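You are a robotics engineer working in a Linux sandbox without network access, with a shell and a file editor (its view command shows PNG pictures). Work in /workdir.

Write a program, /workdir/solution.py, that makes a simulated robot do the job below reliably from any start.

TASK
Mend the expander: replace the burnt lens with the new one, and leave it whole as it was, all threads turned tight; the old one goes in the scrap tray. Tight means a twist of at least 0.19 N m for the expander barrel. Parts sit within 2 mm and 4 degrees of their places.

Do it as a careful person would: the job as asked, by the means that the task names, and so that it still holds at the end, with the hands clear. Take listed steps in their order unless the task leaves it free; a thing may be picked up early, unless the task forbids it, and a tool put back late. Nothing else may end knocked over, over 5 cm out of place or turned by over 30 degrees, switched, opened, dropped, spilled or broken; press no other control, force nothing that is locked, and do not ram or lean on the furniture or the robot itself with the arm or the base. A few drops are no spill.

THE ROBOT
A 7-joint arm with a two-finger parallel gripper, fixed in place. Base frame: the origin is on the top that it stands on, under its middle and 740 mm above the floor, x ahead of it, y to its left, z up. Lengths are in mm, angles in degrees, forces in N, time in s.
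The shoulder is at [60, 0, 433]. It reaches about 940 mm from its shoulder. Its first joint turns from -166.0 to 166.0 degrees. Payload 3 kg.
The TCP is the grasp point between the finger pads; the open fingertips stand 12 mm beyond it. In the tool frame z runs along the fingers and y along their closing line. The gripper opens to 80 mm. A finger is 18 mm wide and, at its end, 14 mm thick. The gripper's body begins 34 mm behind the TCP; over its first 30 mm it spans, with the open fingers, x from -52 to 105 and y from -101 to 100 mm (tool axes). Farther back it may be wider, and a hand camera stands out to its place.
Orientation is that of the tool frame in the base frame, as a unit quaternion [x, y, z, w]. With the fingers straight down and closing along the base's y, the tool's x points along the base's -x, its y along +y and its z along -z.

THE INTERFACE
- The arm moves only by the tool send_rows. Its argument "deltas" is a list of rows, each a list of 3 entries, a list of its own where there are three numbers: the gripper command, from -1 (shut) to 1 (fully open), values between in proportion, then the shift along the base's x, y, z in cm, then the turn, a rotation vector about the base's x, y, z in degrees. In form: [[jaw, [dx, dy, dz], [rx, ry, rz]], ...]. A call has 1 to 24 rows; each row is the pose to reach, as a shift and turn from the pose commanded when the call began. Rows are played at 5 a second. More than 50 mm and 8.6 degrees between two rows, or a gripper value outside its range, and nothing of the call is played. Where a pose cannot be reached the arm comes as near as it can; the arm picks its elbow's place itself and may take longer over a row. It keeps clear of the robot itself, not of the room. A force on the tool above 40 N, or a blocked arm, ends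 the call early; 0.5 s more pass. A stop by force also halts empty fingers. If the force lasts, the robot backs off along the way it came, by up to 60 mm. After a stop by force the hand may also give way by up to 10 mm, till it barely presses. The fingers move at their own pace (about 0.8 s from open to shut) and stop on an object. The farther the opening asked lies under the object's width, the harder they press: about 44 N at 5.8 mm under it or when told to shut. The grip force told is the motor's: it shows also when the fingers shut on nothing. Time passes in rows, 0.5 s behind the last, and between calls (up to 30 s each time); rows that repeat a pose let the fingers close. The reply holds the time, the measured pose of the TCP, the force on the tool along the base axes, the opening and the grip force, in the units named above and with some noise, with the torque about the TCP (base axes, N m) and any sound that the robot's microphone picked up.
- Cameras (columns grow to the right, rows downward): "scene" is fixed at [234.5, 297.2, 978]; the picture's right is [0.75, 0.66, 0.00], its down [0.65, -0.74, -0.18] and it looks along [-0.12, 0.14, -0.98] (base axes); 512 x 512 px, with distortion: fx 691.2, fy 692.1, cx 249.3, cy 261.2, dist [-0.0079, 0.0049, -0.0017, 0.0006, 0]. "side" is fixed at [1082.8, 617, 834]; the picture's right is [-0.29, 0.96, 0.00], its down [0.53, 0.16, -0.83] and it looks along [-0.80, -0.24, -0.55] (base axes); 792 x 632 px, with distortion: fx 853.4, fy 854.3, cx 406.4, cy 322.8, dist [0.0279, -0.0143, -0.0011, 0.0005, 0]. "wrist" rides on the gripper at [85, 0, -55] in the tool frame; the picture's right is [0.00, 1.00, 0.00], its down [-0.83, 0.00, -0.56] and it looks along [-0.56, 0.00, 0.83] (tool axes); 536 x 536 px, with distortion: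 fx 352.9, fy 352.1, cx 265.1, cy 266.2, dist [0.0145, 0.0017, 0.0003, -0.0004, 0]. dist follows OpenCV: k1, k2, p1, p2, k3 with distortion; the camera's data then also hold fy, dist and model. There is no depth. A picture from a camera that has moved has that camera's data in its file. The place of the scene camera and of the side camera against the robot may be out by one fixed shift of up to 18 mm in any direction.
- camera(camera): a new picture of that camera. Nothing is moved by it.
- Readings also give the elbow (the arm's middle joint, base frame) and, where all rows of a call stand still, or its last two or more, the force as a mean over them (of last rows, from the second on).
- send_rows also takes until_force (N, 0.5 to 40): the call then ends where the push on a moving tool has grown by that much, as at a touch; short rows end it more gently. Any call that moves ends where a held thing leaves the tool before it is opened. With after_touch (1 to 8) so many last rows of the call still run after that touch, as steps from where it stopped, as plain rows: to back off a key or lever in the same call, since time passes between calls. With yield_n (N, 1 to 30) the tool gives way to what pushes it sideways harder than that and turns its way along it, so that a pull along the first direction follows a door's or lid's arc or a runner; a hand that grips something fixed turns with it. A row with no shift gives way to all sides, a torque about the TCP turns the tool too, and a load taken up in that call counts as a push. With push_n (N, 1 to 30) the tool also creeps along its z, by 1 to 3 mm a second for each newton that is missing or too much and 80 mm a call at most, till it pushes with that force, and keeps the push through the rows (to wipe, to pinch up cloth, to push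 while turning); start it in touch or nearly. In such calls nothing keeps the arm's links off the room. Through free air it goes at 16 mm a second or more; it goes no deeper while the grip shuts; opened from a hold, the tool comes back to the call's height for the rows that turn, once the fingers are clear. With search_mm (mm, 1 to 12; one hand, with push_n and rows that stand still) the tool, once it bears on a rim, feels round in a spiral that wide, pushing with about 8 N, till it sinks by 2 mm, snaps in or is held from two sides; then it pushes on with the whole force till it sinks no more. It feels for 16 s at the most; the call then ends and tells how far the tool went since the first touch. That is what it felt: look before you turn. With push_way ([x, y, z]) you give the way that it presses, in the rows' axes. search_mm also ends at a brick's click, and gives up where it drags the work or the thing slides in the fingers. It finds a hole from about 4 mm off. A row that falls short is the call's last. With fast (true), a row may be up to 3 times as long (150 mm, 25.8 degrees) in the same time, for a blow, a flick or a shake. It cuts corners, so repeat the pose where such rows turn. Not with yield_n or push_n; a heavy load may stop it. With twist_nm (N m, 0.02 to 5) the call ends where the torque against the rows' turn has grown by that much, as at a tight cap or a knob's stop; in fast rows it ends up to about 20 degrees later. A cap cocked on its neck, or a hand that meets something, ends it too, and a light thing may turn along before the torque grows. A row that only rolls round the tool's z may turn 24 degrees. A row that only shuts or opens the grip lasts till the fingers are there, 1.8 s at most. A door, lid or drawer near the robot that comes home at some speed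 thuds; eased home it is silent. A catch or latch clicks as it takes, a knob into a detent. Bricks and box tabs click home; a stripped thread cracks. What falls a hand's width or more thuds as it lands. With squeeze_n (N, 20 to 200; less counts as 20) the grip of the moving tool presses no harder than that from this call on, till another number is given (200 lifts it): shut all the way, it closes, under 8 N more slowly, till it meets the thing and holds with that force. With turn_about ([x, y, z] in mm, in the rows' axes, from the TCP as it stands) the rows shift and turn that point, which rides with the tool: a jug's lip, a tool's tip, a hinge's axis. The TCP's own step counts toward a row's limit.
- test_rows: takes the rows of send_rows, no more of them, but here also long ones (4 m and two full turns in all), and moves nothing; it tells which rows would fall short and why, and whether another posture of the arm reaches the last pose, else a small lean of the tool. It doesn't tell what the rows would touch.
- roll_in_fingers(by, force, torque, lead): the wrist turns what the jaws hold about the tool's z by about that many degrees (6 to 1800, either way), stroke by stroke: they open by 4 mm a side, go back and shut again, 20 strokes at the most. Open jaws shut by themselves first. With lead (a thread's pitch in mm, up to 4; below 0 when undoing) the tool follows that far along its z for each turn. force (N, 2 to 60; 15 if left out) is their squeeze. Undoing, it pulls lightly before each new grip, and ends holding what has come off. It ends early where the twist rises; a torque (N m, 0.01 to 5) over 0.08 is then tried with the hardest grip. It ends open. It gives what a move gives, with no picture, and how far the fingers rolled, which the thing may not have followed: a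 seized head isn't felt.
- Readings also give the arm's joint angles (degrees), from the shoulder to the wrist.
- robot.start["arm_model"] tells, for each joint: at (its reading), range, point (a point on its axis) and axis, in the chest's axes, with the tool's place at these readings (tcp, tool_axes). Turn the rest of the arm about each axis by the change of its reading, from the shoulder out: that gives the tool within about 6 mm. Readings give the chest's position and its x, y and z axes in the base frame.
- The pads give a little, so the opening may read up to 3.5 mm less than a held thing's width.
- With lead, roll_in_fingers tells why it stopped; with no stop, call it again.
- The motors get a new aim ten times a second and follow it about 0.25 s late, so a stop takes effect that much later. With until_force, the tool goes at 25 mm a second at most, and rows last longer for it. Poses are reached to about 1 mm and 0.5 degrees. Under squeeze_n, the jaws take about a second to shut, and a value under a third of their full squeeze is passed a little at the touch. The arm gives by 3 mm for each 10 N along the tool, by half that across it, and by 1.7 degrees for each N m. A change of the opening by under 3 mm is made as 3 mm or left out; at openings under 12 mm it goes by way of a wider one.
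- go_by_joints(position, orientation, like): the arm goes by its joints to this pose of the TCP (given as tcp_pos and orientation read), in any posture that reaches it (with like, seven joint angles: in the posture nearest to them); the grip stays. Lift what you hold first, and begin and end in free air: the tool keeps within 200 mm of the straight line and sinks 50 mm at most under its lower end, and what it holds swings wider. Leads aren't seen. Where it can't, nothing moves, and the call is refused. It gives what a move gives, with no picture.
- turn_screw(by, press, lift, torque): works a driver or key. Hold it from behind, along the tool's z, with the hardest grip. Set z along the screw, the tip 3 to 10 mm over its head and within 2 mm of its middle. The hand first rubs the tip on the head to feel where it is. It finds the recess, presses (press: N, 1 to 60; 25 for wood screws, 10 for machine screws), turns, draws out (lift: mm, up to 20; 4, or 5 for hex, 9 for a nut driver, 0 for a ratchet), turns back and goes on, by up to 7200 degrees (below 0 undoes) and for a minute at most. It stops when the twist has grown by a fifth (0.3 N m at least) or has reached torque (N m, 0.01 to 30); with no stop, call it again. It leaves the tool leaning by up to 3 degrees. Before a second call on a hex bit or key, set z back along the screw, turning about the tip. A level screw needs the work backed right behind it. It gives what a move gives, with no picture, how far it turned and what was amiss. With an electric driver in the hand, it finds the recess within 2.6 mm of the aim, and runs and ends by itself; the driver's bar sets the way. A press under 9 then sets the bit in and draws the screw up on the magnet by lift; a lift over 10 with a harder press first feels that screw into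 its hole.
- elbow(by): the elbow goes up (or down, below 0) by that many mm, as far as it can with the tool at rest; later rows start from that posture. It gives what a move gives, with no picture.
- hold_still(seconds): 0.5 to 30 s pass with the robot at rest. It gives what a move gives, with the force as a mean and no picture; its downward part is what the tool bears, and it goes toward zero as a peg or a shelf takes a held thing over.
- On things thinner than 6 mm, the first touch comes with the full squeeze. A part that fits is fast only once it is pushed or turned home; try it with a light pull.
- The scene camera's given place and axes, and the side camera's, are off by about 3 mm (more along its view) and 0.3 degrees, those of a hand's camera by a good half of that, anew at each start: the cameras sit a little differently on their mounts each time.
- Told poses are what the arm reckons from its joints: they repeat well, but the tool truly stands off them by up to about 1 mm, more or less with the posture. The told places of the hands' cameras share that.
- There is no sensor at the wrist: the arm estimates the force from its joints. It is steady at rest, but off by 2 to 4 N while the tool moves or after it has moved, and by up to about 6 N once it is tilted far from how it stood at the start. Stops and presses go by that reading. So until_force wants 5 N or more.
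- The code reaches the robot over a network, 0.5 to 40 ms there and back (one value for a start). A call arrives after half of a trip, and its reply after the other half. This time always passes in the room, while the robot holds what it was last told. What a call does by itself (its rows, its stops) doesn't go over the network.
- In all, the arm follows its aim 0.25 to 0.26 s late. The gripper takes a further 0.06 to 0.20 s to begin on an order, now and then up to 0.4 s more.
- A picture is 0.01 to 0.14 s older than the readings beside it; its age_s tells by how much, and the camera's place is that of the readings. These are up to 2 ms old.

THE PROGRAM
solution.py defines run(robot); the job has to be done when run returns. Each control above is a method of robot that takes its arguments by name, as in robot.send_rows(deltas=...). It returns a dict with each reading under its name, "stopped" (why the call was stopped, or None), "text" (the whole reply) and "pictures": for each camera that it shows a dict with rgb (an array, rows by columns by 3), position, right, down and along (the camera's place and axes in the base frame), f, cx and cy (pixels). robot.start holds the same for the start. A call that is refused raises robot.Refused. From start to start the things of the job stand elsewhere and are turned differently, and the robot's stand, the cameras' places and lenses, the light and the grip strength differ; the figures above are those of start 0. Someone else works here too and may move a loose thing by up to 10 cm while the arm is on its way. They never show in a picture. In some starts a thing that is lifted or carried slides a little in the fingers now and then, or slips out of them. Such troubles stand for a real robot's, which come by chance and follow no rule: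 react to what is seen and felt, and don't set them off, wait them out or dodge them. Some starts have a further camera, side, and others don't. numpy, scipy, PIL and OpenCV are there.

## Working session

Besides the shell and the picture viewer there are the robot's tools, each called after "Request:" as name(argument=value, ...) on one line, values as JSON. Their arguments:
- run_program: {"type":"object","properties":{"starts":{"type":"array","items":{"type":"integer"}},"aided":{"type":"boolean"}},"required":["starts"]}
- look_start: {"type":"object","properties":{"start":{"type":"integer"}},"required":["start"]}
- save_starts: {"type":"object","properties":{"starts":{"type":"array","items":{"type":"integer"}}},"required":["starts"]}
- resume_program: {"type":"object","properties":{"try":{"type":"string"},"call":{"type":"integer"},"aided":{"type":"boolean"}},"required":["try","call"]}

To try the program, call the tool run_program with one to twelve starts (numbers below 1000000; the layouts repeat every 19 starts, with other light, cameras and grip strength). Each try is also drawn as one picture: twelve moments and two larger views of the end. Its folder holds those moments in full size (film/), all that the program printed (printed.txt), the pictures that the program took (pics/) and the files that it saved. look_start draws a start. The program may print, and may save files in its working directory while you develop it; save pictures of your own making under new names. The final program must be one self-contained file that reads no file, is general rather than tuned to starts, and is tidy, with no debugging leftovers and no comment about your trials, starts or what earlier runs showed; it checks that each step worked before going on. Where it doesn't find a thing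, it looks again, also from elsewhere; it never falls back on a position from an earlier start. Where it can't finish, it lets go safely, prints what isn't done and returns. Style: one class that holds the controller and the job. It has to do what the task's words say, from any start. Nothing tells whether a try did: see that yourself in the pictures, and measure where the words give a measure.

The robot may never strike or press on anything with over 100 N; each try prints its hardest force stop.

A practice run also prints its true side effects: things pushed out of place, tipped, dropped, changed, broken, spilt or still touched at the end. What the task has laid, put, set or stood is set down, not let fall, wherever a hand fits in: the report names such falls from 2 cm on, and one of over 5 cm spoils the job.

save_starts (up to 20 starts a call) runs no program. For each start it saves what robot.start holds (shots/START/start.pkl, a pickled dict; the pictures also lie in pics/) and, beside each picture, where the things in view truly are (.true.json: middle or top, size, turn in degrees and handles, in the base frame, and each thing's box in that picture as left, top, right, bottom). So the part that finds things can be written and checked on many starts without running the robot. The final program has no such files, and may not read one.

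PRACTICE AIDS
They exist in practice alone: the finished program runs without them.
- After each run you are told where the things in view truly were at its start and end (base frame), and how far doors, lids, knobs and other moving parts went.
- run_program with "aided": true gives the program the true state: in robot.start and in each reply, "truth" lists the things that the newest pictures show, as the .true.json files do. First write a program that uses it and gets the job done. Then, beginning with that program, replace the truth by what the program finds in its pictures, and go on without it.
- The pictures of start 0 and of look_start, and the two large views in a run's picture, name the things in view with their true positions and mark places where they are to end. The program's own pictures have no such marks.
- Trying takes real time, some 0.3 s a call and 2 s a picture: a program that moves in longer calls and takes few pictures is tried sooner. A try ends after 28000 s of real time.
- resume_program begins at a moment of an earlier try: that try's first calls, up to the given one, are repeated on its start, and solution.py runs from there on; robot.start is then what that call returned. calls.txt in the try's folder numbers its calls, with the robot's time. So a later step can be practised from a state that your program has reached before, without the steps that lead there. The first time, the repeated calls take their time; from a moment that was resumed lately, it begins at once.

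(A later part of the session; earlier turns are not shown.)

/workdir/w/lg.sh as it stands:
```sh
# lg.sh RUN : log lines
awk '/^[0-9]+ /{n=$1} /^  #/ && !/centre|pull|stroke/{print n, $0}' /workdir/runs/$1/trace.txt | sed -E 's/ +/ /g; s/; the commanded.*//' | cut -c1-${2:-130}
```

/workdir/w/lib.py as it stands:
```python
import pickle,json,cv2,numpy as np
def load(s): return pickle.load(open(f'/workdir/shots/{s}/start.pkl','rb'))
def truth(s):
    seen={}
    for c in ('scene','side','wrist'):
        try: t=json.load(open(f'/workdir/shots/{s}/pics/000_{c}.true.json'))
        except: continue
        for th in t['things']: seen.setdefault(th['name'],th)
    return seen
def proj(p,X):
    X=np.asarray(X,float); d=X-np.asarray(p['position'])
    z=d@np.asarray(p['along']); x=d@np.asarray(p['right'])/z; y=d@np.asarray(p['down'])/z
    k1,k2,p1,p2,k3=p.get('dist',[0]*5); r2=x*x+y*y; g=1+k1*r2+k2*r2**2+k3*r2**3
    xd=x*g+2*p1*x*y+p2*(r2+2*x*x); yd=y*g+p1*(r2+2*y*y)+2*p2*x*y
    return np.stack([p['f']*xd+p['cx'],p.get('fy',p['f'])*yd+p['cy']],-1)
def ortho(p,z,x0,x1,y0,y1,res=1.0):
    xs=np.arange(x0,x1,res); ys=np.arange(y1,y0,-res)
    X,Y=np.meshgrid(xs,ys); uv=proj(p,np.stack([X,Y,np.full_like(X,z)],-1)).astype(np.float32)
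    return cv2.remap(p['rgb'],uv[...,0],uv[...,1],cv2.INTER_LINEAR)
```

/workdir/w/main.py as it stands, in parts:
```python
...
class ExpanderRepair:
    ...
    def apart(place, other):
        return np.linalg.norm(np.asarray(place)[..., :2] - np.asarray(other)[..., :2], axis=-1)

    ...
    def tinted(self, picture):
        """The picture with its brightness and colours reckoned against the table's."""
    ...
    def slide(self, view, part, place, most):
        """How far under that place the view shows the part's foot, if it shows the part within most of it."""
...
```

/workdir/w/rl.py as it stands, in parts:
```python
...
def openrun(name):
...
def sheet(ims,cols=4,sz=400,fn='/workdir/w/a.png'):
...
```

Request:
run_program(starts=[12,5,3,7,9,2], aided=true)

```text
start 12: the program ran to its end; ended at 379 s after 254 calls; force stops 0; side effects: none; picture: runs/026_start12/film.png
truly, at the start (base frame, mm): new lens middle [49.0, 349.0, 9.0], turned -9.0 degrees; output lens middle [153.0, 330.0, 83.0], turned 90.0 degrees; pressure ring middle [153.0, 330.0, 95.0], turned 90.0 degrees; expander barrel middle [153.0, 330.0, 69.0], turned 90.0 degrees; exp scrap top [129.0, 543.0, 4.0], turned 88.0 degrees; scrap tray middle [129.0, 543.0, 13.0], turned 88.0 degrees; slotted post middle [43.0, 685.0, 55.0], turned 88.0 degrees; guard roof middle [188.0, 720.0, 16.0], turned 90.0 degrees; expander leaflet middle [-131.0, 447.0, 133.0], turned 99.0 degrees
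truly, at the end (base frame, mm): new lens middle [153.0, 330.0, 46.0], turned -8.0 degrees; output lens middle [152.0, 330.0, 83.0], turned 91.0 degrees; pressure ring middle [152.0, 330.0, 95.0], turned 91.0 degrees; expander barrel middle [153.0, 330.0, 69.0], turned 147.0 degrees; burnt lens middle [127.0, 539.0, 13.0], turned 27.0 degrees; exp scrap top [129.0, 543.0, 4.0], turned 88.0 degrees; scrap tray middle [129.0, 543.0, 13.0], turned 88.0 degrees; expander leaflet middle [-131.0, 447.0, 133.0], turned 99.0 degrees
The expander is mended.

start 5: the program ran to its end; ended at 471 s after 319 calls; force stops 0; side effects: none; picture: runs/026_start5/film.png
truly, at the start (base frame, mm): new lens middle [64.0, 331.0, 9.0], turned -2.0 degrees; output lens middle [129.0, 267.0, 83.0], turned 45.0 degrees; pressure ring middle [129.0, 267.0, 95.0], turned 45.0 degrees; expander barrel middle [129.0, 267.0, 69.0], turned 45.0 degrees; exp scrap top [282.0, 204.0, 4.0], turned -112.0 degrees; slotted post middle [303.0, 595.0, 55.0], turned 43.0 degrees; expander leaflet middle [-78.0, 444.0, 133.0], turned 54.0 degrees; beam dump middle [366.0, 659.0, 18.0], turned 45.0 degrees; guard roof middle [430.0, 518.0, 16.0], turned 45.0 degrees; scrap tray middle [282.0, 204.0, 13.0], turned -112.0 degrees
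truly, at the end (base frame, mm): new lens middle [129.0, 266.0, 46.0], turned 113.0 degrees; output lens middle [129.0, 266.0, 83.0], turned 12.0 degrees; pressure ring middle [130.0, 266.0, 95.0], turned 12.0 degrees; expander barrel middle [129.0, 267.0, 69.0], turned -19.0 degrees; burnt lens middle [281.0, 206.0, 13.0], turned 66.0 degrees; exp scrap top [282.0, 204.0, 4.0], turned -112.0 degrees; expander leaflet middle [-78.0, 444.0, 133.0], turned 54.0 degrees; slotted post middle [303.0, 595.0, 55.0], turned 43.0 degrees; scrap tray middle [282.0, 204.0, 13.0], turned -112.0 degrees
Taking stock: the barrel does not sit in its place.
The expander is mended.

start 3: the program ran to its end; ended at 460 s after 316 calls; force stops 0; side effects: none; picture: runs/026_start3/film.png
truly, at the start (base frame, mm): new lens middle [297.0, -6.0, 9.0], turned 123.0 degrees; output lens middle [280.0, 147.0, 83.0], turned 0.0 degrees; pressure ring middle [280.0, 147.0, 95.0], turned 0.0 degrees; expander barrel middle [280.0, 147.0, 69.0], turned 0.0 degrees; exp scrap top [411.0, 175.0, 4.0], turned -78.0 degrees; expander leaflet middle [303.0, 429.0, 133.0], turned 12.0 degrees; scrap tray middle [411.0, 175.0, 13.0], turned -78.0 degrees
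truly, at the end (base frame, mm): new lens middle [280.0, 147.0, 46.0], turned 123.0 degrees; output lens middle [280.0, 147.0, 83.0], turned -71.0 degrees; pressure ring middle [280.0, 147.0, 95.0], turned -71.0 degrees; expander barrel middle [280.0, 147.0, 69.0], turned -87.0 degrees; burnt lens middle [411.0, 174.0, 13.0], turned -66.0 degrees; exp scrap top [411.0, 175.0, 4.0], turned -78.0 degrees; expander leaflet middle [303.0, 429.0, 133.0], turned 12.0 degrees; scrap tray middle [411.0, 175.0, 13.0], turned -78.0 degrees; slotted post middle [635.0, 257.0, 55.0], turned -2.0 degrees
The expander is mended.

start 7: the program ran to its end; ended at 408 s after 254 calls; force stops 0; side effects: none; picture: runs/026_start7/film.png
truly, at the start (base frame, mm): new lens middle [347.0, -17.0, 9.0], turned 150.0 degrees; output lens middle [280.0, 97.0, 83.0], turned 0.0 degrees; pressure ring middle [280.0, 97.0, 95.0], turned 0.0 degrees; expander barrel middle [280.0, 97.0, 69.0], turned 0.0 degrees; exp scrap top [419.0, 124.0, 4.0], turned 118.0 degrees; scrap tray middle [419.0, 124.0, 13.0], turned 118.0 degrees; slotted post middle [635.0, 207.0, 55.0], turned -2.0 degrees; expander leaflet middle [304.0, 388.0, 133.0], turned 1.0 degrees; guard roof middle [670.0, 62.0, 16.0], turned 0.0 degrees; beam dump middle [725.0, 207.0, 18.0], turned 0.0 degrees
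truly, at the end (base frame, mm): new lens middle [280.0, 97.0, 46.0], turned 150.0 degrees; output lens middle [280.0, 98.0, 83.0], turned 126.0 degrees; pressure ring middle [280.0, 98.0, 95.0], turned 127.0 degrees; expander barrel middle [280.0, 97.0, 69.0], turned -98.0 degrees; burnt lens middle [420.0, 124.0, 13.0], turned -38.0 degrees; exp scrap top [419.0, 124.0, 4.0], turned 118.0 degrees; scrap tray middle [419.0, 124.0, 13.0], turned 118.0 degrees; expander leaflet middle [304.0, 388.0, 133.0], turned 1.0 degrees; slotted post middle [635.0, 207.0, 55.0], turned -2.0 degrees
The expander is mended.

start 9: the program ran to its end; ended at 426 s after 265 calls; force stops 0; side effects: none; picture: runs/026_start9/film.png
truly, at the start (base frame, mm): new lens middle [261.0, 327.0, 9.0], turned 105.0 degrees; output lens middle [94.0, 302.0, 83.0], turned 45.0 degrees; pressure ring middle [94.0, 302.0, 95.0], turned 45.0 degrees; expander barrel middle [94.0, 302.0, 69.0], turned 45.0 degrees; exp scrap top [178.0, 454.0, 4.0], turned 27.0 degrees; guard roof middle [394.0, 553.0, 16.0], turned 45.0 degrees; scrap tray middle [178.0, 454.0, 13.0], turned 27.0 degrees; slotted post middle [267.0, 631.0, 55.0], turned 43.0 degrees; knurled nut middle [569.0, 586.0, 15.0], turned 45.0 degrees
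truly, at the end (base frame, mm): new lens middle [94.0, 302.0, 46.0], turned 165.0 degrees; output lens middle [93.0, 301.0, 83.0], turned 26.0 degrees; pressure ring middle [93.0, 301.0, 95.0], turned 26.0 degrees; expander barrel middle [94.0, 302.0, 69.0], turned -21.0 degrees; burnt lens middle [179.0, 455.0, 13.0], turned 33.0 degrees; exp scrap top [178.0, 454.0, 4.0], turned 27.0 degrees; expander leaflet middle [-141.0, 464.0, 133.0], turned 43.0 degrees; scrap tray middle [178.0, 454.0, 13.0], turned 27.0 degrees
  ! 88 send [94.2, 302.8, 138.2] stopped in row 4: the held thing left the tool; the commanded pose is now the measured one []
Taking stock: the spacer has slipped out of the fingers.
The expander is mended.

start 2: the program ran to its end; ended at 449 s after 283 calls; force stops 0; side effects: none; picture: runs/026_start2/film.png
truly, at the start (base frame, mm): new lens middle [262.0, -25.0, 9.0], turned 94.0 degrees; output lens middle [280.0, 47.0, 83.0], turned 0.0 degrees; pressure ring middle [280.0, 47.0, 95.0], turned 0.0 degrees; expander barrel middle [280.0, 47.0, 69.0], turned 0.0 degrees; exp scrap top [495.0, 92.0, 4.0], turned -2.0 degrees; scrap tray middle [495.0, 92.0, 13.0], turned -2.0 degrees; slotted post middle [635.0, 157.0, 55.0], turned -2.0 degrees; guard roof middle [670.0, 12.0, 16.0], turned 0.0 degrees; beam dump middle [725.0, 157.0, 18.0], turned 0.0 degrees
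truly, at the end (base frame, mm): new lens middle [280.0, 47.0, 46.0], turned 94.0 degrees; output lens middle [280.0, 47.0, 83.0], turned 11.0 degrees; pressure ring middle [280.0, 47.0, 95.0], turned 11.0 degrees; expander barrel middle [280.0, 47.0, 69.0], turned -26.0 degrees; burnt lens middle [494.0, 95.0, 13.0], turned -59.0 degrees; exp scrap top [495.0, 92.0, 4.0], turned -2.0 degrees; scrap tray middle [495.0, 92.0, 13.0], turned -2.0 degrees; slotted post middle [635.0, 157.0, 55.0], turned -2.0 degrees
  ! 88 send [279.5, 46.6, 137.7] stopped in row 4: the held thing left the tool; the commanded pose is now the measured one []
Taking stock: the spacer has slipped out of the fingers.
  ! 184 send [369.2, -113.6, 139.6] stopped in row 5: the held thing left the tool; the commanded pose is now the measured one []
Taking stock: the barrel has slipped out of the fingers.
The expander is mended.
```

```bash
cd /workdir; for s in 12 5 3 7 9 2; do echo == $s; sh w/lg.sh 026_start$s 150 | grep -E "twist|MISHAP|stock|identif|seated barrel|searched|pressed"; done; sh w/lg.sh 026_start5 120 | tail -42
```

```text
== 12
171 # seated barrel [1.53 0.18] 0.84
229 # twist 1431.01 [0.16, 0.08, -0.09, 0.09, 0.13]
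239 # twist 1439.98 [0.46, 0.09, 0.04, -0.16, -0.04]
249 # twist 1441.84 [0.57, 0.4, 0.5, 0.4, 0.15]
252 # seated barrel [1.1 0.18] 0.93
== 5
218 # seated barrel [-3.86 -5.41] 0.4
218 # MISHAP the barrel does not sit in its place
221 # seated barrel [0.48 1.87] 0.62
221 # stock ('new lens', 'spacer', 'output lens', 'pressure ring', 'barrel') {('burnt lens',): array([281.3 , 205.47, 4. ])}
304 # twist 1435.96 [0.02, -0.35, 0.1, -0.09, -0.41]
314 # twist 1446.84 [0.8, 0.86, 0.99, 0.96, 0.73]
317 # seated barrel [0.18 0.75] 0.65
== 3
192 # seated barrel [ 0.13 -1.33] 0.97
250 # twist 1440.39 [0.66, 0.46, 0.38, 0.11, 0.14]
260 # twist 1441.0 [0.32, 0.31, 0.21, 0.11, 0.01]
270 # twist 1444.12 [0.25, 0.3, 0.24, 0.26, 0.23]
280 # twist 1445.56 [0.21, 0.09, 0.17, 0.11, 0.2]
290 # twist 1446.07 [0.31, 0.17, 0.07, 0.22, 0.24]
300 # twist 1446.84 [0.3, 0.14, 0.18, 0.36, 0.32]
310 # twist 1447.51 [0.6, 0.42, 0.5, 0.53, 0.2]
313 # seated barrel [-1.03 0.49] 0.95
== 7
190 # seated barrel [ 1.07 -1.19] 0.95
248 # twist 1440.76 [0.31, 0.63, 0.18, 0.54, 0.38]
251 # seated barrel [0.5 0.81] 0.88
== 9
89 # MISHAP the spacer has slipped out of the fingers
93 # stock ('burnt lens', 'spacer', 'output lens', 'pressure ring') {('new lens',): array([261.59, 328.09, 0. ]), ('barrel',): array([222.58, 187.27, 
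201 # seated barrel [1.01 1.68] 0.86
259 # twist 1441.14 [0.85, 0.68, 0.42, 0.46, 0.41]
262 # seated barrel [-1.7 0.99] 0.89
== 2
89 # MISHAP the spacer has slipped out of the fingers
94 # stock ('burnt lens', 'spacer', 'output lens', 'pressure ring') {('new lens',): array([262.68, -26.41, 0. ]), ('barrel',): array([ 369.26, -113.75
185 # MISHAP the barrel has slipped out of the fingers
189 # seated barrel [-6.94 -4.55] 0.21
197 # identified ('barrel',) [ 365.35 -111.67 0. ]
197 # stock ('new lens', 'spacer', 'output lens', 'pressure ring') {('burnt lens',): array([494.14, 93.28, 4. ]), ('barrel',): array([ 365.35, -111.67
219 # seated barrel [ 2.24 -1.22] 0.96
277 # twist 1440.56 [1.17, 1.04, 0.82, 0.67, 0.63]
280 # seated barrel [1.11 0.71] 0.91
12 # barrel [129.78 265.59] 32.31 137.31
92 # hold barrel -2.25 [ 0. 0. -57.7]
94 # lowered barrel [235.9 356. 0. ] -0.1
107 # calibrated [ 1.16 -0.34] 0.93 [-0.13 -1.85 -1.09]
114 # inspect spacer [129.48 266.73 50. ] [ 1.16 -0.33 0. ] 1.0
124 # hold spacer -0.25 [ 0.6 0. -26.5]
126 # lowered spacer [367.9 296. 0. ] 0.0
136 # inspect burnt lens [129.48 266.73 37. ] [0.79 0.19 0. ] 1.0
143 # hold burnt lens -0.5 [ -5.28 0. -19.1 ]
145 # lowered burnt lens [281.25 206.27 4. ] 0.5
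155 # inspect new lens [ 65.47 331.12 0. ] [-0.54 0.08 0. ] 0.99
165 # hold new lens -0.75 [ -4.62 0. -19. ]
167 # lowered new lens [129.48 266.73 37. ] 0.0
170 # seated new lens [1.05 0.14] 1.0
178 # inspect spacer [368.3 296.13 0. ] [ 0.01 -0.45 0. ] 0.75
188 # hold spacer 0.25 [ 0.01 0. -26.3 ]
190 # lowered spacer [129.48 266.73 50. ] -0.2
193 # seated pressure ring [0.04 0.08] 1.0
201 # inspect barrel [237.7 355.3 0. ] [-0.14 -0.26 0. ] 0.98
211 # hold barrel -0.75 [ -0.16 0. -57.9 ]
213 # lowered barrel [129.48 266.73 97. ] -2.8
215 # lowered barrel [129.48 266.73 34. ] 0.5
218 # seated barrel [-3.86 -5.41] 0.4
218 # MISHAP the barrel does not sit in its place
221 # seated barrel [0.48 1.87] 0.62
221 # stock ('new lens', 'spacer', 'output lens', 'pressure ring', 'barrel') {('burnt lens',): array([281.3 , 205.47, 4.
304 # twist 1435.96 [0.02, -0.35, 0.1, -0.09, -0.41]
314 # twist 1446.84 [0.8, 0.86, 0.99, 0.96, 0.73]
317 # seated barrel [0.18 0.75] 0.65
```

View /workdir/runs/026_start2/film.png

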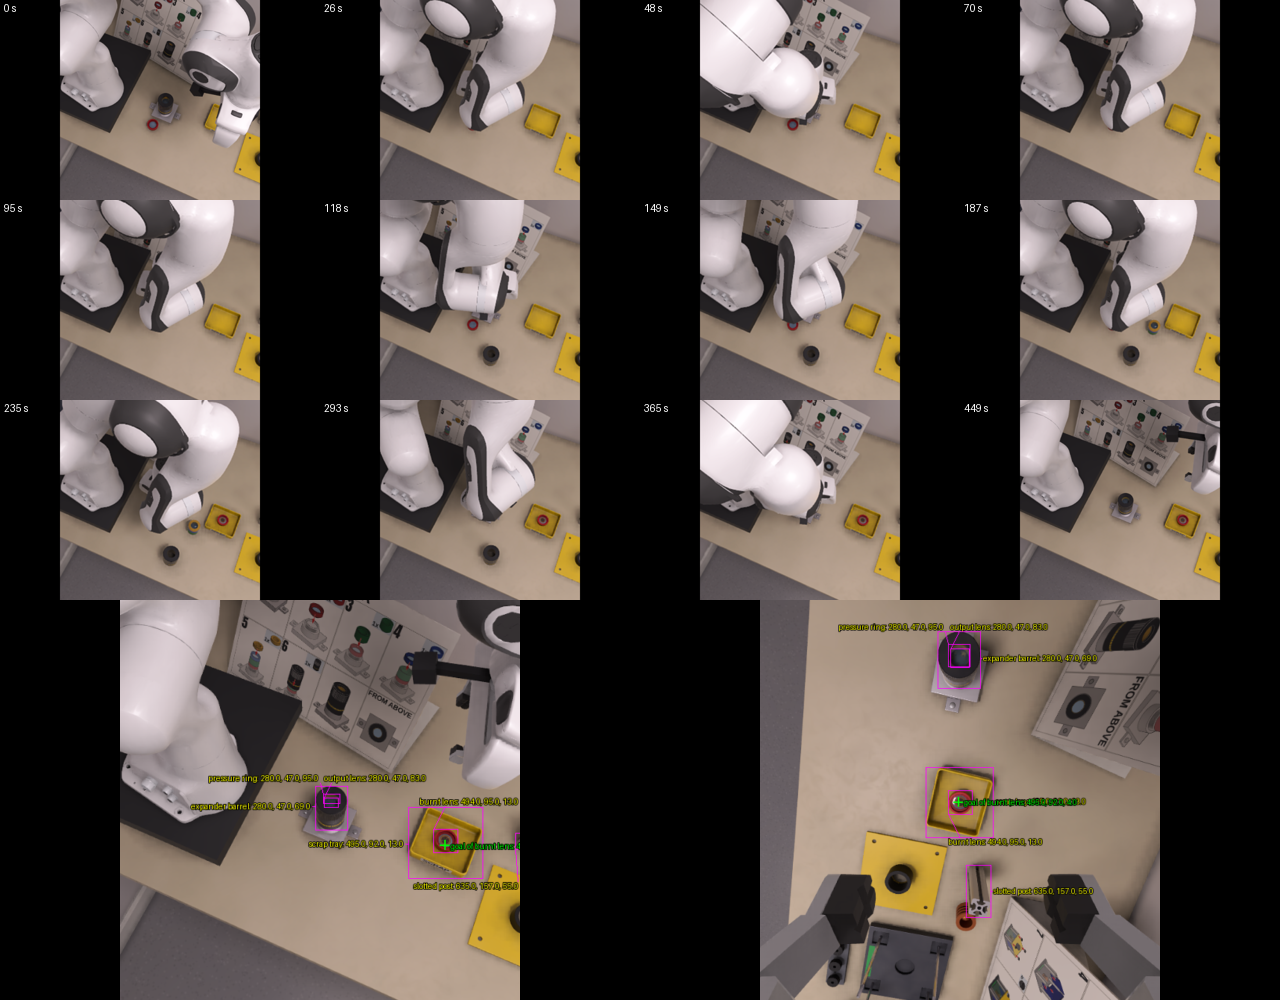

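```bash
cd /workdir; t(){ awk -v lo=$2 -v hi=$3 '/^[0-9]+ /{n=$1} n>=lo && n<=hi' runs/$1/trace.txt | sed -E "s/ R[0-9]+ t/ t/; s/ q\[[^]]*\]//; s/'rows': //; s/np.float64//; s/; the commanded.*//; s/, /,/g" | cut -c1-200; }; t 026_start3 238 272; echo; t 026_start12 220 250 | grep -v "(1,-1.0"; echo; t 026_start2 85 95;  t 026_start2 181 190
```

```text
238 send {(1,(0.64),[0.1,-0.3,-0.1],[0.5,-0.1,-0.5])} t384.6 p[280.0,146.4,87.5] yaw 122.8 tilt 0.2 F[-0.1,-0.5,0.4] T[0.01,-0.05,-0.07] w65.7 0.1  
239 send {'squeeze_n': 40,(2,-1.0,[0.0,0.0,0.0],[0.0,0.0,0.0])} t386.2 p[280.2,146.4,87.8] yaw 122.8 tilt 0.3 F[-1.2,-2.0,10.9] T[0.1,-0.37,-0.02] w53.6 23.6  
240 send {'twist_nm': 0.5,(4,-1.0,[0.0,0.0,0.0],[0.0,0.2,-51.6])} t387.5 p[279.9,146.4,87.7] yaw 70.9 tilt 0.2 F[-0.7,-1.5,-2.5] T[0.14,0.26,-0.11] w53.6 24.0  
241 send {(2,(0.64),[0.0,0.0,0.0],[0.0,0.0,0.0])} t388.6 p[279.9,146.5,87.6] yaw 71.0 tilt 0.2 F[0.5,-1.1,-1.0] T[0.01,-0.03,-0.09] w65.7 0.0  
242 send {(3,(0.64),[0.0,0.0,0.0],[0.0,0.1,52.2])} t389.7 p[280.6,146.4,88.3] yaw 123.4 tilt 0.5 F[-1.9,0.1,-0.2] T[0.0,-0.16,0.06] w65.7 0.0  
243 send {(1,(0.64),[-0.4,0.1,-0.7],[-0.2,-0.4,-0.2])} t390.4 p[279.5,145.7,87.2] yaw 123.2 tilt 0.3 F[-1.4,0.1,-0.3] T[-0.02,-0.18,0.05] w65.7 0.1  
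244 send {'squeeze_n': 40,(2,-1.0,[0.0,0.0,0.0],[0.0,0.0,0.0])} t392.1 p[280.3,146.1,87.1] yaw 123.1 tilt 0.3 F[1.7,1.8,-0.4] T[-0.09,-0.36,0.06] w53.9 23.8  
245 send {'twist_nm': 0.5,(12,-1.0,[0.0,0.0,0.0],[0.1,-0.2,-44.9])} t394.6 p[280.1,146.1,87.0] yaw 92.6 tilt 0.4 F[-0.4,0.1,4.5] T[0.35,-0.03,-0.06] w53.9 24.2 stopped in row 9: the torque grew by the
246 send {(2,-1.0,[0.0,0.0,0.0],[-0.0,-0.0,-3.0])} t395.5 p[280.0,146.1,87.0] yaw 91.5 tilt 0.3 F[-0.2,-0.9,3.0] T[0.21,-0.13,0.66] w53.9 24.2  
247 send {(1,-1.0,[0.0,0.0,0.0],[0.0,0.0,0.0])} t396.2 p[280.0,146.1,87.0] yaw 91.3 tilt 0.4 F[0.2,-2.1,0.5] T[0.06,-0.18,0.46] w53.9 24.0  
248 send {(1,-1.0,[0.0,0.0,0.0],[0.0,0.0,0.0])} t396.9 p[280.0,146.0,87.0] yaw 91.1 tilt 0.4 F[-0.1,-2.5,0.5] T[0.03,-0.28,0.38] w53.9 23.9  
249 send {(1,-1.0,[0.0,0.0,0.0],[0.0,0.0,0.0])} t397.6 p[280.0,146.0,87.0] yaw 91.0 tilt 0.4 F[0.4,-3.1,-0.4] T[-0.01,-0.08,0.11] w53.9 24.2  
250 send {(1,-1.0,[0.0,0.0,0.0],[0.0,0.0,0.0])} t398.3 p[280.0,146.0,87.0] yaw 90.9 tilt 0.3 F[0.5,-3.5,-0.6] T[-0.13,0.11,0.14] w53.9 25.0  
  # twist 1440.39 [0.66,0.46,0.38,0.11,0.14]
251 send {(2,(0.65),[0.0,0.0,0.0],[0.0,0.0,0.0])} t399.4 p[280.0,145.9,86.9] yaw 90.4 tilt 0.3 F[0.2,-1.5,-0.4] T[0.02,0.03,-0.02] w65.9 0.0  
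252 send {(2,(0.65),[0.0,0.0,0.0],[0.0,0.1,32.8])} t400.4 p[280.4,145.9,87.6] yaw 123.4 tilt 0.5 F[-0.2,-0.9,-0.4] T[0.07,-0.16,-0.03] w65.9 0.1  
253 send {(1,(0.65),[-0.2,0.6,-0.1],[0.3,0.3,-0.2])} t401.1 p[279.6,146.9,86.5] yaw 123.1 tilt 0.5 F[-0.1,-1.2,-0.4] T[0.08,-0.12,0.03] w65.9 0.1  
254 send {'squeeze_n': 40,(2,-1.0,[0.0,0.0,0.0],[0.0,0.0,0.0])} t402.7 p[279.7,147.0,86.6] yaw 123.1 tilt 0.4 F[0.4,-1.3,-0.2] T[0.06,0.02,0.07] w53.3 24.0  
255 send {'twist_nm': 0.5,(12,-1.0,[0.0,0.0,0.0],[-0.2,-0.2,-44.9])} t403.5 p[279.9,146.7,86.6] yaw 122.5 tilt 0.1 F[-1.6,-0.2,-0.9] T[0.12,0.08,-0.26] w53.6 23.7 stopped in row 2: the torque grew by 
256 send {(2,-1.0,[0.0,0.0,0.0],[-0.0,0.0,-3.0])} t404.4 p[279.9,146.7,86.6] yaw 120.4 tilt 0.1 F[-0.6,-2.3,-0.2] T[-0.06,-0.24,0.32] w53.6 23.7  
257 send {(1,-1.0,[0.0,0.0,0.0],[0.0,0.0,0.0])} t405.1 p[279.9,146.7,86.6] yaw 120.3 tilt 0.2 F[-0.7,-2.2,0.4] T[-0.15,-0.44,0.31] w53.8 24.0  
258 send {(1,-1.0,[0.0,0.0,0.0],[0.0,0.0,0.0])} t405.9 p[279.9,146.7,86.6] yaw 120.2 tilt 0.2 F[0.0,-2.1,0.3] T[-0.1,-0.35,0.21] w53.8 24.5  
259 send {(1,-1.0,[0.0,0.0,0.0],[0.0,0.0,0.0])} t406.6 p[279.9,146.7,86.6] yaw 120.2 tilt 0.2 F[0.7,-1.4,-0.6] T[-0.12,-0.01,0.11] w53.8 23.8  
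260 send {(1,-1.0,[0.0,0.0,0.0],[0.0,0.0,0.0])} t407.3 p[279.9,146.7,86.6] yaw 120.2 tilt 0.2 F[0.8,-1.7,-0.5] T[-0.28,-0.02,0.01] w53.8 23.7  
  # twist 1441.0 [0.32,0.31,0.21,0.11,0.01]
261 send {(2,(0.64),[0.0,0.0,0.0],[0.0,0.0,0.0])} t408.4 p[279.9,146.7,86.5] yaw 119.7 tilt 0.1 F[0.3,-0.4,-0.7] T[0.06,0.05,-0.13] w65.7 0.0  
262 send {(1,(0.64),[0.0,0.0,0.0],[0.0,-0.0,3.4])} t409.1 p[280.4,146.6,86.7] yaw 123.4 tilt 0.6 F[-0.9,0.1,0.0] T[-0.02,-0.23,0.04] w65.7 0.1  
263 send {(1,(0.64),[-0.2,-0.1,0.8],[0.2,-0.5,-0.2])} t409.8 p[279.4,146.6,86.9] yaw 122.9 tilt 0.4 F[-1.1,-0.1,0.0] T[-0.01,-0.14,-0.09] w65.7 0.1  
264 send {'squeeze_n': 40,(2,-1.0,[0.0,0.0,0.0],[0.0,0.0,0.0])} t411.2 p[279.8,146.6,87.2] yaw 123.0 tilt 0.4 F[-0.8,-0.4,-0.1] T[-0.18,-0.23,-0.01] w53.3 24.1  
265 send {'twist_nm': 0.5,(12,-1.0,[0.0,0.0,0.0],[0.2,0.2,-44.8])} t412.2 p[279.4,147.4,87.2] yaw 119.9 tilt 0.3 F[-1.0,-1.4,0.8] T[-0.18,-0.26,-0.2] w53.8 23.9 stopped in row 3: the torque grew by th
266 send {(2,-1.0,[0.0,0.0,0.0],[-0.0,0.0,-3.0])} t413.1 p[279.5,147.5,87.2] yaw 118.2 tilt 0.3 F[-1.1,-1.7,5.0] T[0.23,0.03,0.25] w53.8 24.1  
267 send {(1,-1.0,[0.0,0.0,0.0],[0.0,0.0,0.0])} t413.8 p[279.5,147.5,87.2] yaw 118.2 tilt 0.4 F[-1.5,-2.9,8.3] T[0.05,-0.42,0.3] w53.8 24.6  
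268 send {(1,-1.0,[0.0,0.0,0.0],[0.0,0.0,0.0])} t414.5 p[279.5,147.5,87.2] yaw 118.0 tilt 0.3 F[-0.9,-3.5,8.0] T[0.2,-0.37,0.24] w53.8 24.1  
269 send {(1,-1.0,[0.0,0.0,0.0],[0.0,0.0,0.0])} t415.2 p[279.5,147.5,87.2] yaw 118.0 tilt 0.3 F[-0.9,-3.7,4.7] T[0.29,-0.42,0.26] w53.8 24.0  
270 send {(1,-1.0,[0.0,0.0,0.0],[0.0,0.0,0.0])} t415.9 p[279.5,147.5,87.1] yaw 118.0 tilt 0.3 F[-0.5,-3.5,4.2] T[0.39,-0.38,0.23] w53.8 24.2  
  # twist 1444.12 [0.25,0.3,0.24,0.26,0.23]
271 send {(2,(0.64),[0.0,0.0,0.0],[0.0,0.0,0.0])} t417.9 p[279.4,147.5,87.1] yaw 118.0 tilt 0.3 F[0.1,-1.9,0.1] T[0.19,0.0,-0.08] w65.8 0.0  
272 send {(1,(0.64),[0.0,0.0,0.0],[0.0,-0.0,5.2])} t418.6 p[279.8,147.3,87.3] yaw 122.8 tilt 0.3 F[0.7,-2.1,-0.2] T[0.19,0.11,-0.14] w65.8 0.2  

220 send {(2,(0.64),[0.0,0.0,0.0],[0.0,0.0,0.0])} t342.9 p[152.7,330.0,87.3] yaw -26.3 tilt 0.3 F[-3.2,1.1,1.3] T[-0.07,-0.14,-0.2] w65.8 0.1  
221 send {(3,(0.64),[0.0,0.0,0.0],[0.2,-0.1,50.6])} t344.0 p[153.2,329.5,87.6] yaw 25.0 tilt 0.2 F[-2.5,-0.4,0.5] T[0.24,-0.06,-0.16] w65.8 0.2  
222 send {(1,(0.64),[-0.5,0.4,-0.0],[-0.1,0.1,-0.7])} t344.7 p[151.9,329.5,87.6] yaw 23.9 tilt 0.4 F[-2.5,1.5,0.6] T[0.01,-0.15,-0.18] w65.8 0.2  
223 send {'squeeze_n': 40,(2,-1.0,[0.0,0.0,0.0],[0.0,0.0,0.0])} t346.6 p[152.0,329.3,87.5] yaw 23.9 tilt 0.3 F[-3.3,-2.6,15.4] T[0.05,0.23,-0.25] w53.5 26.5  
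224 send {'twist_nm': 0.5,(12,-1.0,[0.0,0.0,0.0],[-0.2,0.1,-44.6])} t349.6 p[151.9,329.6,87.2] yaw 2.7 tilt 0.1 F[-4.1,0.6,0.8] T[0.05,-0.5,-0.15] w53.5 26.5 stopped in row 7: the torque grew by the a
225 send {(2,-1.0,[0.0,0.0,0.0],[-0.0,-0.0,-3.0])} t350.5 p[151.9,329.7,87.1] yaw 0.9 tilt 0.0 F[-4.6,-0.8,13.2] T[-0.38,-0.36,0.16] w53.5 27.2  
  # twist 1431.01 [0.16,0.08,-0.09,0.09,0.13]
230 send {(2,(0.64),[0.0,0.0,0.0],[0.0,0.0,0.0])} t354.4 p[151.9,330.0,86.7] yaw 0.3 tilt 0.1 F[-2.9,1.8,-0.3] T[-0.03,-0.16,-0.16] w65.8 0.2  
231 send {(2,(0.64),[0.0,0.0,0.0],[0.0,0.0,24.0])} t355.4 p[151.8,330.2,86.8] yaw 24.2 tilt 0.1 F[-4.7,1.0,2.2] T[0.16,-0.39,-0.03] w65.8 0.1  
232 send {(1,(0.64),[0.9,-0.3,0.7],[-0.0,0.1,0.1])} t356.1 p[152.6,330.0,87.8] yaw 24.1 tilt 0.0 F[-4.6,1.1,2.3] T[-0.12,-0.42,0.03] w65.8 0.1  
233 send {'squeeze_n': 40,(2,-1.0,[0.0,0.0,0.0],[0.0,0.0,0.0])} t357.4 p[152.7,329.9,87.7] yaw 24.7 tilt 0.0 F[-0.9,3.3,-3.1] T[0.38,-0.16,0.07] w53.5 27.0  
234 send {'twist_nm': 0.5,(12,-1.0,[0.0,0.0,0.0],[0.0,0.0,-45.4])} t358.7 p[152.4,329.8,87.6] yaw 15.7 tilt 0.2 F[-3.6,-0.4,5.0] T[0.51,-0.05,-0.27] w53.8 26.8 stopped in row 4: the torque grew by the
235 send {(2,-1.0,[0.0,0.0,0.0],[-0.0,0.0,-3.0])} t359.6 p[152.3,329.8,87.5] yaw 13.8 tilt 0.1 F[-3.2,1.8,1.8] T[-0.56,-0.46,0.46] w53.8 27.1  
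  # twist 1439.98 [0.46,0.09,0.04,-0.16,-0.04]
240 send {(2,(0.64),[0.0,0.0,0.0],[0.0,0.0,0.0])} t364.4 p[152.1,329.7,87.2] yaw 13.1 tilt 0.1 F[-5.4,0.8,1.1] T[0.1,-0.36,-0.14] w65.8 0.0  
241 send {(1,(0.64),[0.0,0.0,0.0],[0.0,0.0,11.2])} t365.1 p[153.1,329.9,87.0] yaw 24.4 tilt 0.1 F[-3.0,1.1,1.2] T[-0.07,0.05,-0.18] w65.8 0.0  
242 send {(1,(0.64),[-0.4,-0.0,0.5],[0.1,0.0,-0.1])} t365.8 p[152.1,329.8,88.1] yaw 24.2 tilt 0.2 F[-2.8,0.0,0.2] T[0.07,-0.12,-0.17] w65.8 0.0  
243 send {'squeeze_n': 40,(2,-1.0,[0.0,0.0,0.0],[0.0,0.0,0.0])} t367.1 p[152.0,329.4,88.2] yaw 24.0 tilt 0.3 F[-1.9,1.0,0.3] T[-0.24,-0.61,-0.07] w52.9 27.0  
244 send {'twist_nm': 0.5,(12,-1.0,[0.0,0.0,0.0],[0.2,0.1,-44.7])} t368.1 p[151.1,329.2,88.4] yaw 22.1 tilt 0.1 F[-7.3,-3.5,15.3] T[-0.01,-0.06,-0.23] w53.2 27.1 stopped in row 3: the torque grew by t
245 send {(2,-1.0,[0.0,0.0,0.0],[-0.0,0.0,-3.0])} t369.0 p[150.8,329.1,88.4] yaw 20.7 tilt 0.2 F[-5.9,-1.1,6.8] T[-0.42,-0.45,0.57] w53.2 26.5  
  # twist 1441.84 [0.57,0.4,0.5,0.4,0.15]
250 send {(2,(0.64),[0.0,0.0,0.0],[0.0,0.0,0.0])} t374.0 p[150.7,329.3,88.2] yaw 20.1 tilt 0.2 F[-3.6,-0.6,-1.0] T[0.19,-0.2,-0.34] w65.2 0.1  

85 send {'until_force': 8,(11,0.35,[-0.1,-0.3,-51.2],[-0.1,-0.0,-0.0])} t135.5 p[279.8,46.7,80.9] yaw 12.1 tilt 0.1 F[-0.3,-0.9,0.2] T[0.12,0.13,0.07] w53.8 0.1  
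86 send {'until_force': 8,(3,0.35,[-0.2,0.2,-4.9],[-0.1,-0.0,-0.0])} t136.6 p[279.4,46.8,75.9] yaw 12.1 tilt 0.4 F[-0.4,-1.7,0.8] T[0.19,0.14,0.06] w53.8 0.0  
87 send {'squeeze_n': 40,(2,-1.0,[0.0,0.0,0.0],[0.0,0.0,0.0])} t138.1 p[279.4,46.8,75.9] yaw 12.1 tilt 0.4 F[-0.2,-1.3,1.0] T[0.17,0.13,0.06] w41.0 40.2  
88 send {(4,-1.0,[0.0,0.0,62.0],[0.0,0.0,0.0])} t139.6 p[279.5,46.6,137.7] yaw 11.9 tilt 0.4 F[0.7,-0.6,-1.4] T[0.08,0.23,-0.06] w18.8 0.6 stopped in row 4: the held thing left the tool
89 go_b {} t141.9 p[433.2,158.9,135.7] yaw 13.2 tilt 11.9 F[-2.6,-1.6,-1.6] T[0.17,-0.2,-0.01] w0.0 8.8  
  # MISHAP the spacer has slipped out of the fingers
90 send {(2,(0.25),[0.0,0.0,0.0],[0.0,0.0,0.0])} t143.4 p[433.1,158.7,135.6] yaw 12.8 tilt 12.0 F[-1.7,-1.2,-0.8] T[0.12,-0.12,-0.06] w49.8 0.1  
91 camera [('spacer tube',[280.0,46.0,65.0],0),('output lens',[279.0,47.0,83.0],0),('pressure ring',[279.0,47.0,95.0],0),('burnt lens',[280.0,46.0,46.0],0)]
92 send {(1,(0.25),[0.0,0.0,5.9],[0.0,0.0,0.0])} t146.2 p[432.9,158.4,141.7] yaw 12.7 tilt 12.0 F[-0.2,0.3,-1.2] T[0.06,0.08,-0.03] w49.8 0.1  
93 go_b {} t148.7 p[279.4,46.9,141.2] yaw 12.9 tilt 0.1 F[-0.6,1.0,-2.1] T[-0.16,0.08,0.02] w49.8 0.0  
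94 camera []
  # seated pressure ring [ 0.42 -0.56] 0.97
  # stock ('burnt lens','spacer','output lens','pressure ring') {('new lens',): array([262.68,-26.41,  0.  ]),('barrel',): array([ 369.26,-113.75,   0.  ])}
95 send {(2,0.35,[0.0,0.0,0.0],[0.0,0.0,0.0])} t150.6 p[279.5,46.7,141.6] yaw 12.9 tilt 0.0 F[-0.6,1.3,-2.5] T[-0.17,0.03,-0.02] w53.8 0.0  
181 send {'until_force': 8,(10,0.65,[-0.6,-0.4,-45.4],[0.1,0.3,-0.1])} t287.2 p[370.1,-112.8,62.6] yaw -19.9 tilt 0.3 F[-0.1,0.5,0.3] T[-0.03,0.14,-0.05] w66.3 0.1  
182 send {'until_force': 8,(3,0.65,[-0.6,-0.5,-5.1],[0.1,0.3,-0.1])} t288.4 p[369.9,-114.1,57.3] yaw -20.0 tilt 0.4 F[-1.0,1.0,-0.1] T[-0.09,0.0,0.0] w66.3 0.0  
183 send {'squeeze_n': 40,(2,-1.0,[0.0,0.0,0.0],[0.0,0.0,0.0])} t289.7 p[369.9,-113.9,57.3] yaw -20.0 tilt 0.4 F[-0.9,1.2,0.1] T[-0.1,0.0,-0.01] w53.8 40.7  
184 send {(6,-1.0,[0.0,0.0,112.0],[0.0,0.0,0.0])} t291.3 p[369.2,-113.6,139.6] yaw -20.3 tilt 0.4 F[-1.4,0.0,-1.7] T[0.08,-0.02,-0.08] w22.6 0.0 stopped in row 5: the held thing left the tool
185 go_b {} t293.3 p[280.3,47.3,169.4] yaw -20.0 tilt 0.3 F[0.2,0.4,1.0] T[0.1,0.11,-0.14] w0.0 15.0  
  # MISHAP the barrel has slipped out of the fingers
186 send {(2,(0.25),[0.0,0.0,0.0],[0.0,0.0,0.0])} t294.8 p[280.2,47.3,169.3] yaw -20.0 tilt 0.3 F[0.2,0.3,1.0] T[0.11,0.12,-0.13] w50.4 0.1  
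187 camera [('expander barrel',[368.0,-110.0,39.0],0)]
188 go_b {} t297.1 p[279.6,46.8,141.9] yaw 12.9 tilt 0.2 F[-2.2,0.0,-1.3] T[0.01,-0.21,0.01] w50.4 0.0  
189 camera []
  # seated barrel [-6.94 -4.55] 0.21
  # seated pressure ring [ 1.   -0.15] 1.0
190 go_b {} t300.7 p[524.9,99.0,279.1] yaw -71.5 tilt 39.6 F[-3.3,-1.2,1.1] T[0.17,-0.04,0.13] w50.4 0.0  
```

```bash
cd /workdir/w; cat rl.py; cat > t7.py <<'EOF'
from rl import *
ims=[]
for run,calls in (('026_start5',(218,221,317)),('026_start2',(219,189)),('026_start9',(262,))):
    e,P=openrun(run)
    for c in calls: ims.append((f'{run} {c}',P[c]['rgb']))
sheet(ims)
EOF
python3 t7.py
```

```text
"""replay helpers: pictures of a run with their camera data"""
import pickle,glob,cv2,numpy as np,sys,os
sys.path.insert(0,'/workdir/w')
from lib import load
exec(open('/workdir/w/main.py').read())
np.set_printoptions(precision=2,suppress=True,linewidth=200)
class R: pass
def openrun(name):
    L=pickle.load(open(f'/workdir/runs/{name}/log.pkl','rb')); fs=sorted(glob.glob(f'/workdir/runs/{name}/pics/*_wrist.png'))
    fs=[f for f in fs if not os.path.basename(f).startswith('000')]
    assert len(fs)==len(L['pics']),(len(fs),len(L['pics']))
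    P={}; T={}
    for f,(n,rep,pics,last) in zip(fs,L['pics']):
        for t in rep.get('truth',[]) or []: T[t['name']]=t
        P[n]=dict(pics['wrist'],rgb=cv2.imread(f)[...,::-1].copy(),last=last,truth=dict(T),shown={t['name'] for t in rep.get('truth',[]) or []})
    r=R(); r.start=load(int(name.split('start')[1])%19); e=ExpanderRepair(r); e.log=lambda *a:None
    ks=sorted(P)[:3]; e.table_colour=np.median([P[k]['rgb'][40:330,140:400] for k in ks],(0,1,2)).astype(np.float32)
    for l in open(f'/workdir/runs/{name}/trace.txt'):
        if 'calibrated' in l: e.mount=np.array(l.split('[')[1].split(']')[0].split(),float)[-3:]
    return e,P
def sheet(ims,cols=4,sz=400,fn='/workdir/w/a.png'):
    out=[]
    for lab,im in ims:
        if im.dtype!=np.uint8: im=(np.clip(im,0,1)*255).astype(np.uint8)
        if im.ndim==2: im=np.dstack([im]*3)
        im=cv2.resize(np.ascontiguousarray(im[...,::-1]),(sz,sz),interpolation=cv2.INTER_AREA); cv2.putText(im,str(lab),(5,18),0,0.55,(0,255,0),2); out.append(im)
    while len(out)%cols: out.append(np.zeros_like(out[0]))
    cv2.imwrite(fn,np.vstack([np.hstack(out[i:i+cols]) for i in range(0,len(out),cols)]))
```

View /workdir/w/a.png

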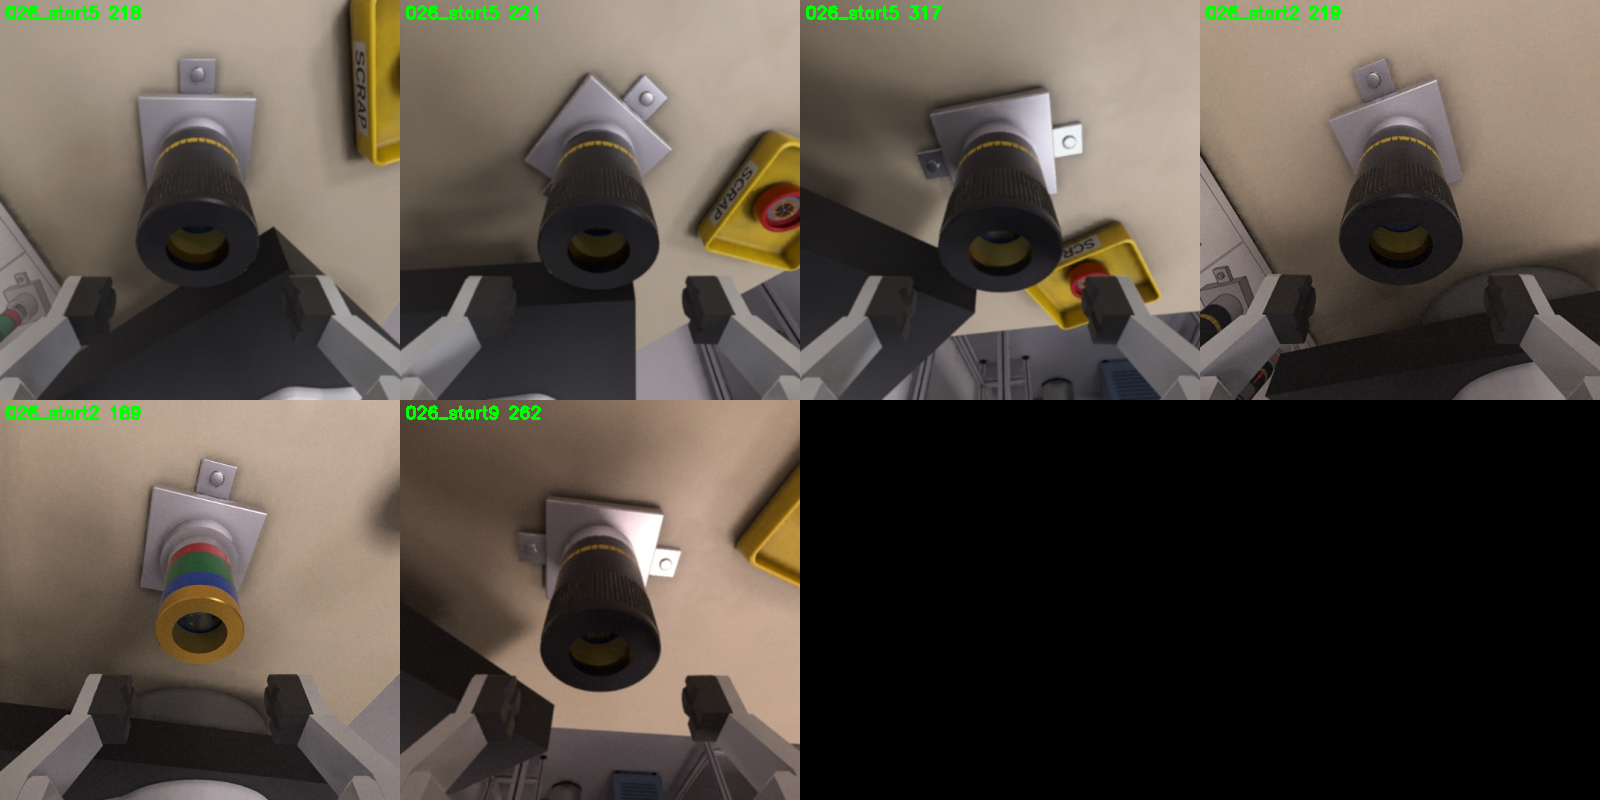

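```bash
cd /workdir/w; cat > t7.py <<'EOF'
from rl import *
import re
for s in (12,5,3,7,9,2):
    run=f'026_start{s}'; e,P=openrun(run); out=[]
    for c,p in P.items():
        T=p['truth']
        if 'output lens' not in T: continue
        ax=np.array(P[max(P)]['truth']['expander barrel']['centre'][:2],float)
        tcp=np.array(p['last']['tcp_pos'])
        if e.apart(tcp,ax)<10 and tcp[2]<180:
            v=e.tinted(p); b=T['expander barrel']['centre']
            out.append(f"{c}:{'B%d'%b[2] if e.apart(b,ax)<5 else '-'}:{e.slide(v,'barrel',np.r_[ax,30],8)}")
    print(s,*out)
EOF
python3 t7.py
```

```text
Traceback (most recent call last):
  File "/workdir/w/t7.py", line 12, in <module>
    out.append(f"{c}:{'B%d'%b[2] if e.apart(b,ax)<5 else '-'}:{e.slide(v,'barrel',np.r_[ax,30],8)}")
                                                               ~~~~~~~^^^^^^^^^^^^^^^^^^^^^^^^^^^
  File "<string>", line 227, in slide
  File "<string>", line 134, in project
ValueError: operands could not be broadcast together with shapes (76,15,3) (2,) 
```

```bash
cd /workdir/w; sed -i "s/l.split('\[')\[1\].split/l.split('[')[-1].split/" rl.py; python3 t7.py
```

```text
12 11:B69:2.0 70:-:None 72:-:None 74:-:None 76:-:None 81:-:None 83:-:None 99:-:None 101:-:None 126:-:None 131:-:None 145:-:None 150:-:None 164:B151:None 171:B73:-0.5 252:B69:3.25
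5 12:B69:2.75 101:-:None 103:-:None 105:-:None 107:-:None 112:-:None 114:-:None 134:-:None 136:-:None 165:-:None 170:-:None 188:-:None 193:-:None 211:B151:None 218:B73:0.5 219:B73:0.25 221:B73:-1.5 317:B69:0.75
3 12:B69:0.75 75:-:None 77:-:None 79:-:None 81:-:None 86:-:None 88:-:None 108:-:None 110:-:None 139:-:None 144:-:None 162:-:None 167:-:None 185:B151:None 192:B73:-1.25 313:B69:1.75
7 12:B69:2.25 75:-:None 77:-:None 79:-:None 81:-:None 86:-:None 88:-:None 108:-:None 110:-:None 137:-:None 142:-:None 160:-:None 165:-:None 183:B150:None 190:B73:-1.25 251:B69:3.25
9 12:B69:4.75 71:-:None 73:-:None 75:-:None 77:-:None 82:-:None 84:-:None 93:-:None 97:-:None 99:-:None 119:-:None 121:-:None 152:-:None 157:-:None 175:-:None 180:-:None 194:B151:None 201:B73:-0.25 262:B69:5.5
2 12:B69:2.5 71:-:None 73:-:None 75:-:None 77:-:None 82:-:None 84:-:None 94:-:None 98:-:None 100:-:None 118:-:None 120:-:None 147:-:None 152:-:None 168:-:None 173:-:None 187:-:None 189:-:None 212:B151:None 219:B73:0.25 280:B69:3.0
```

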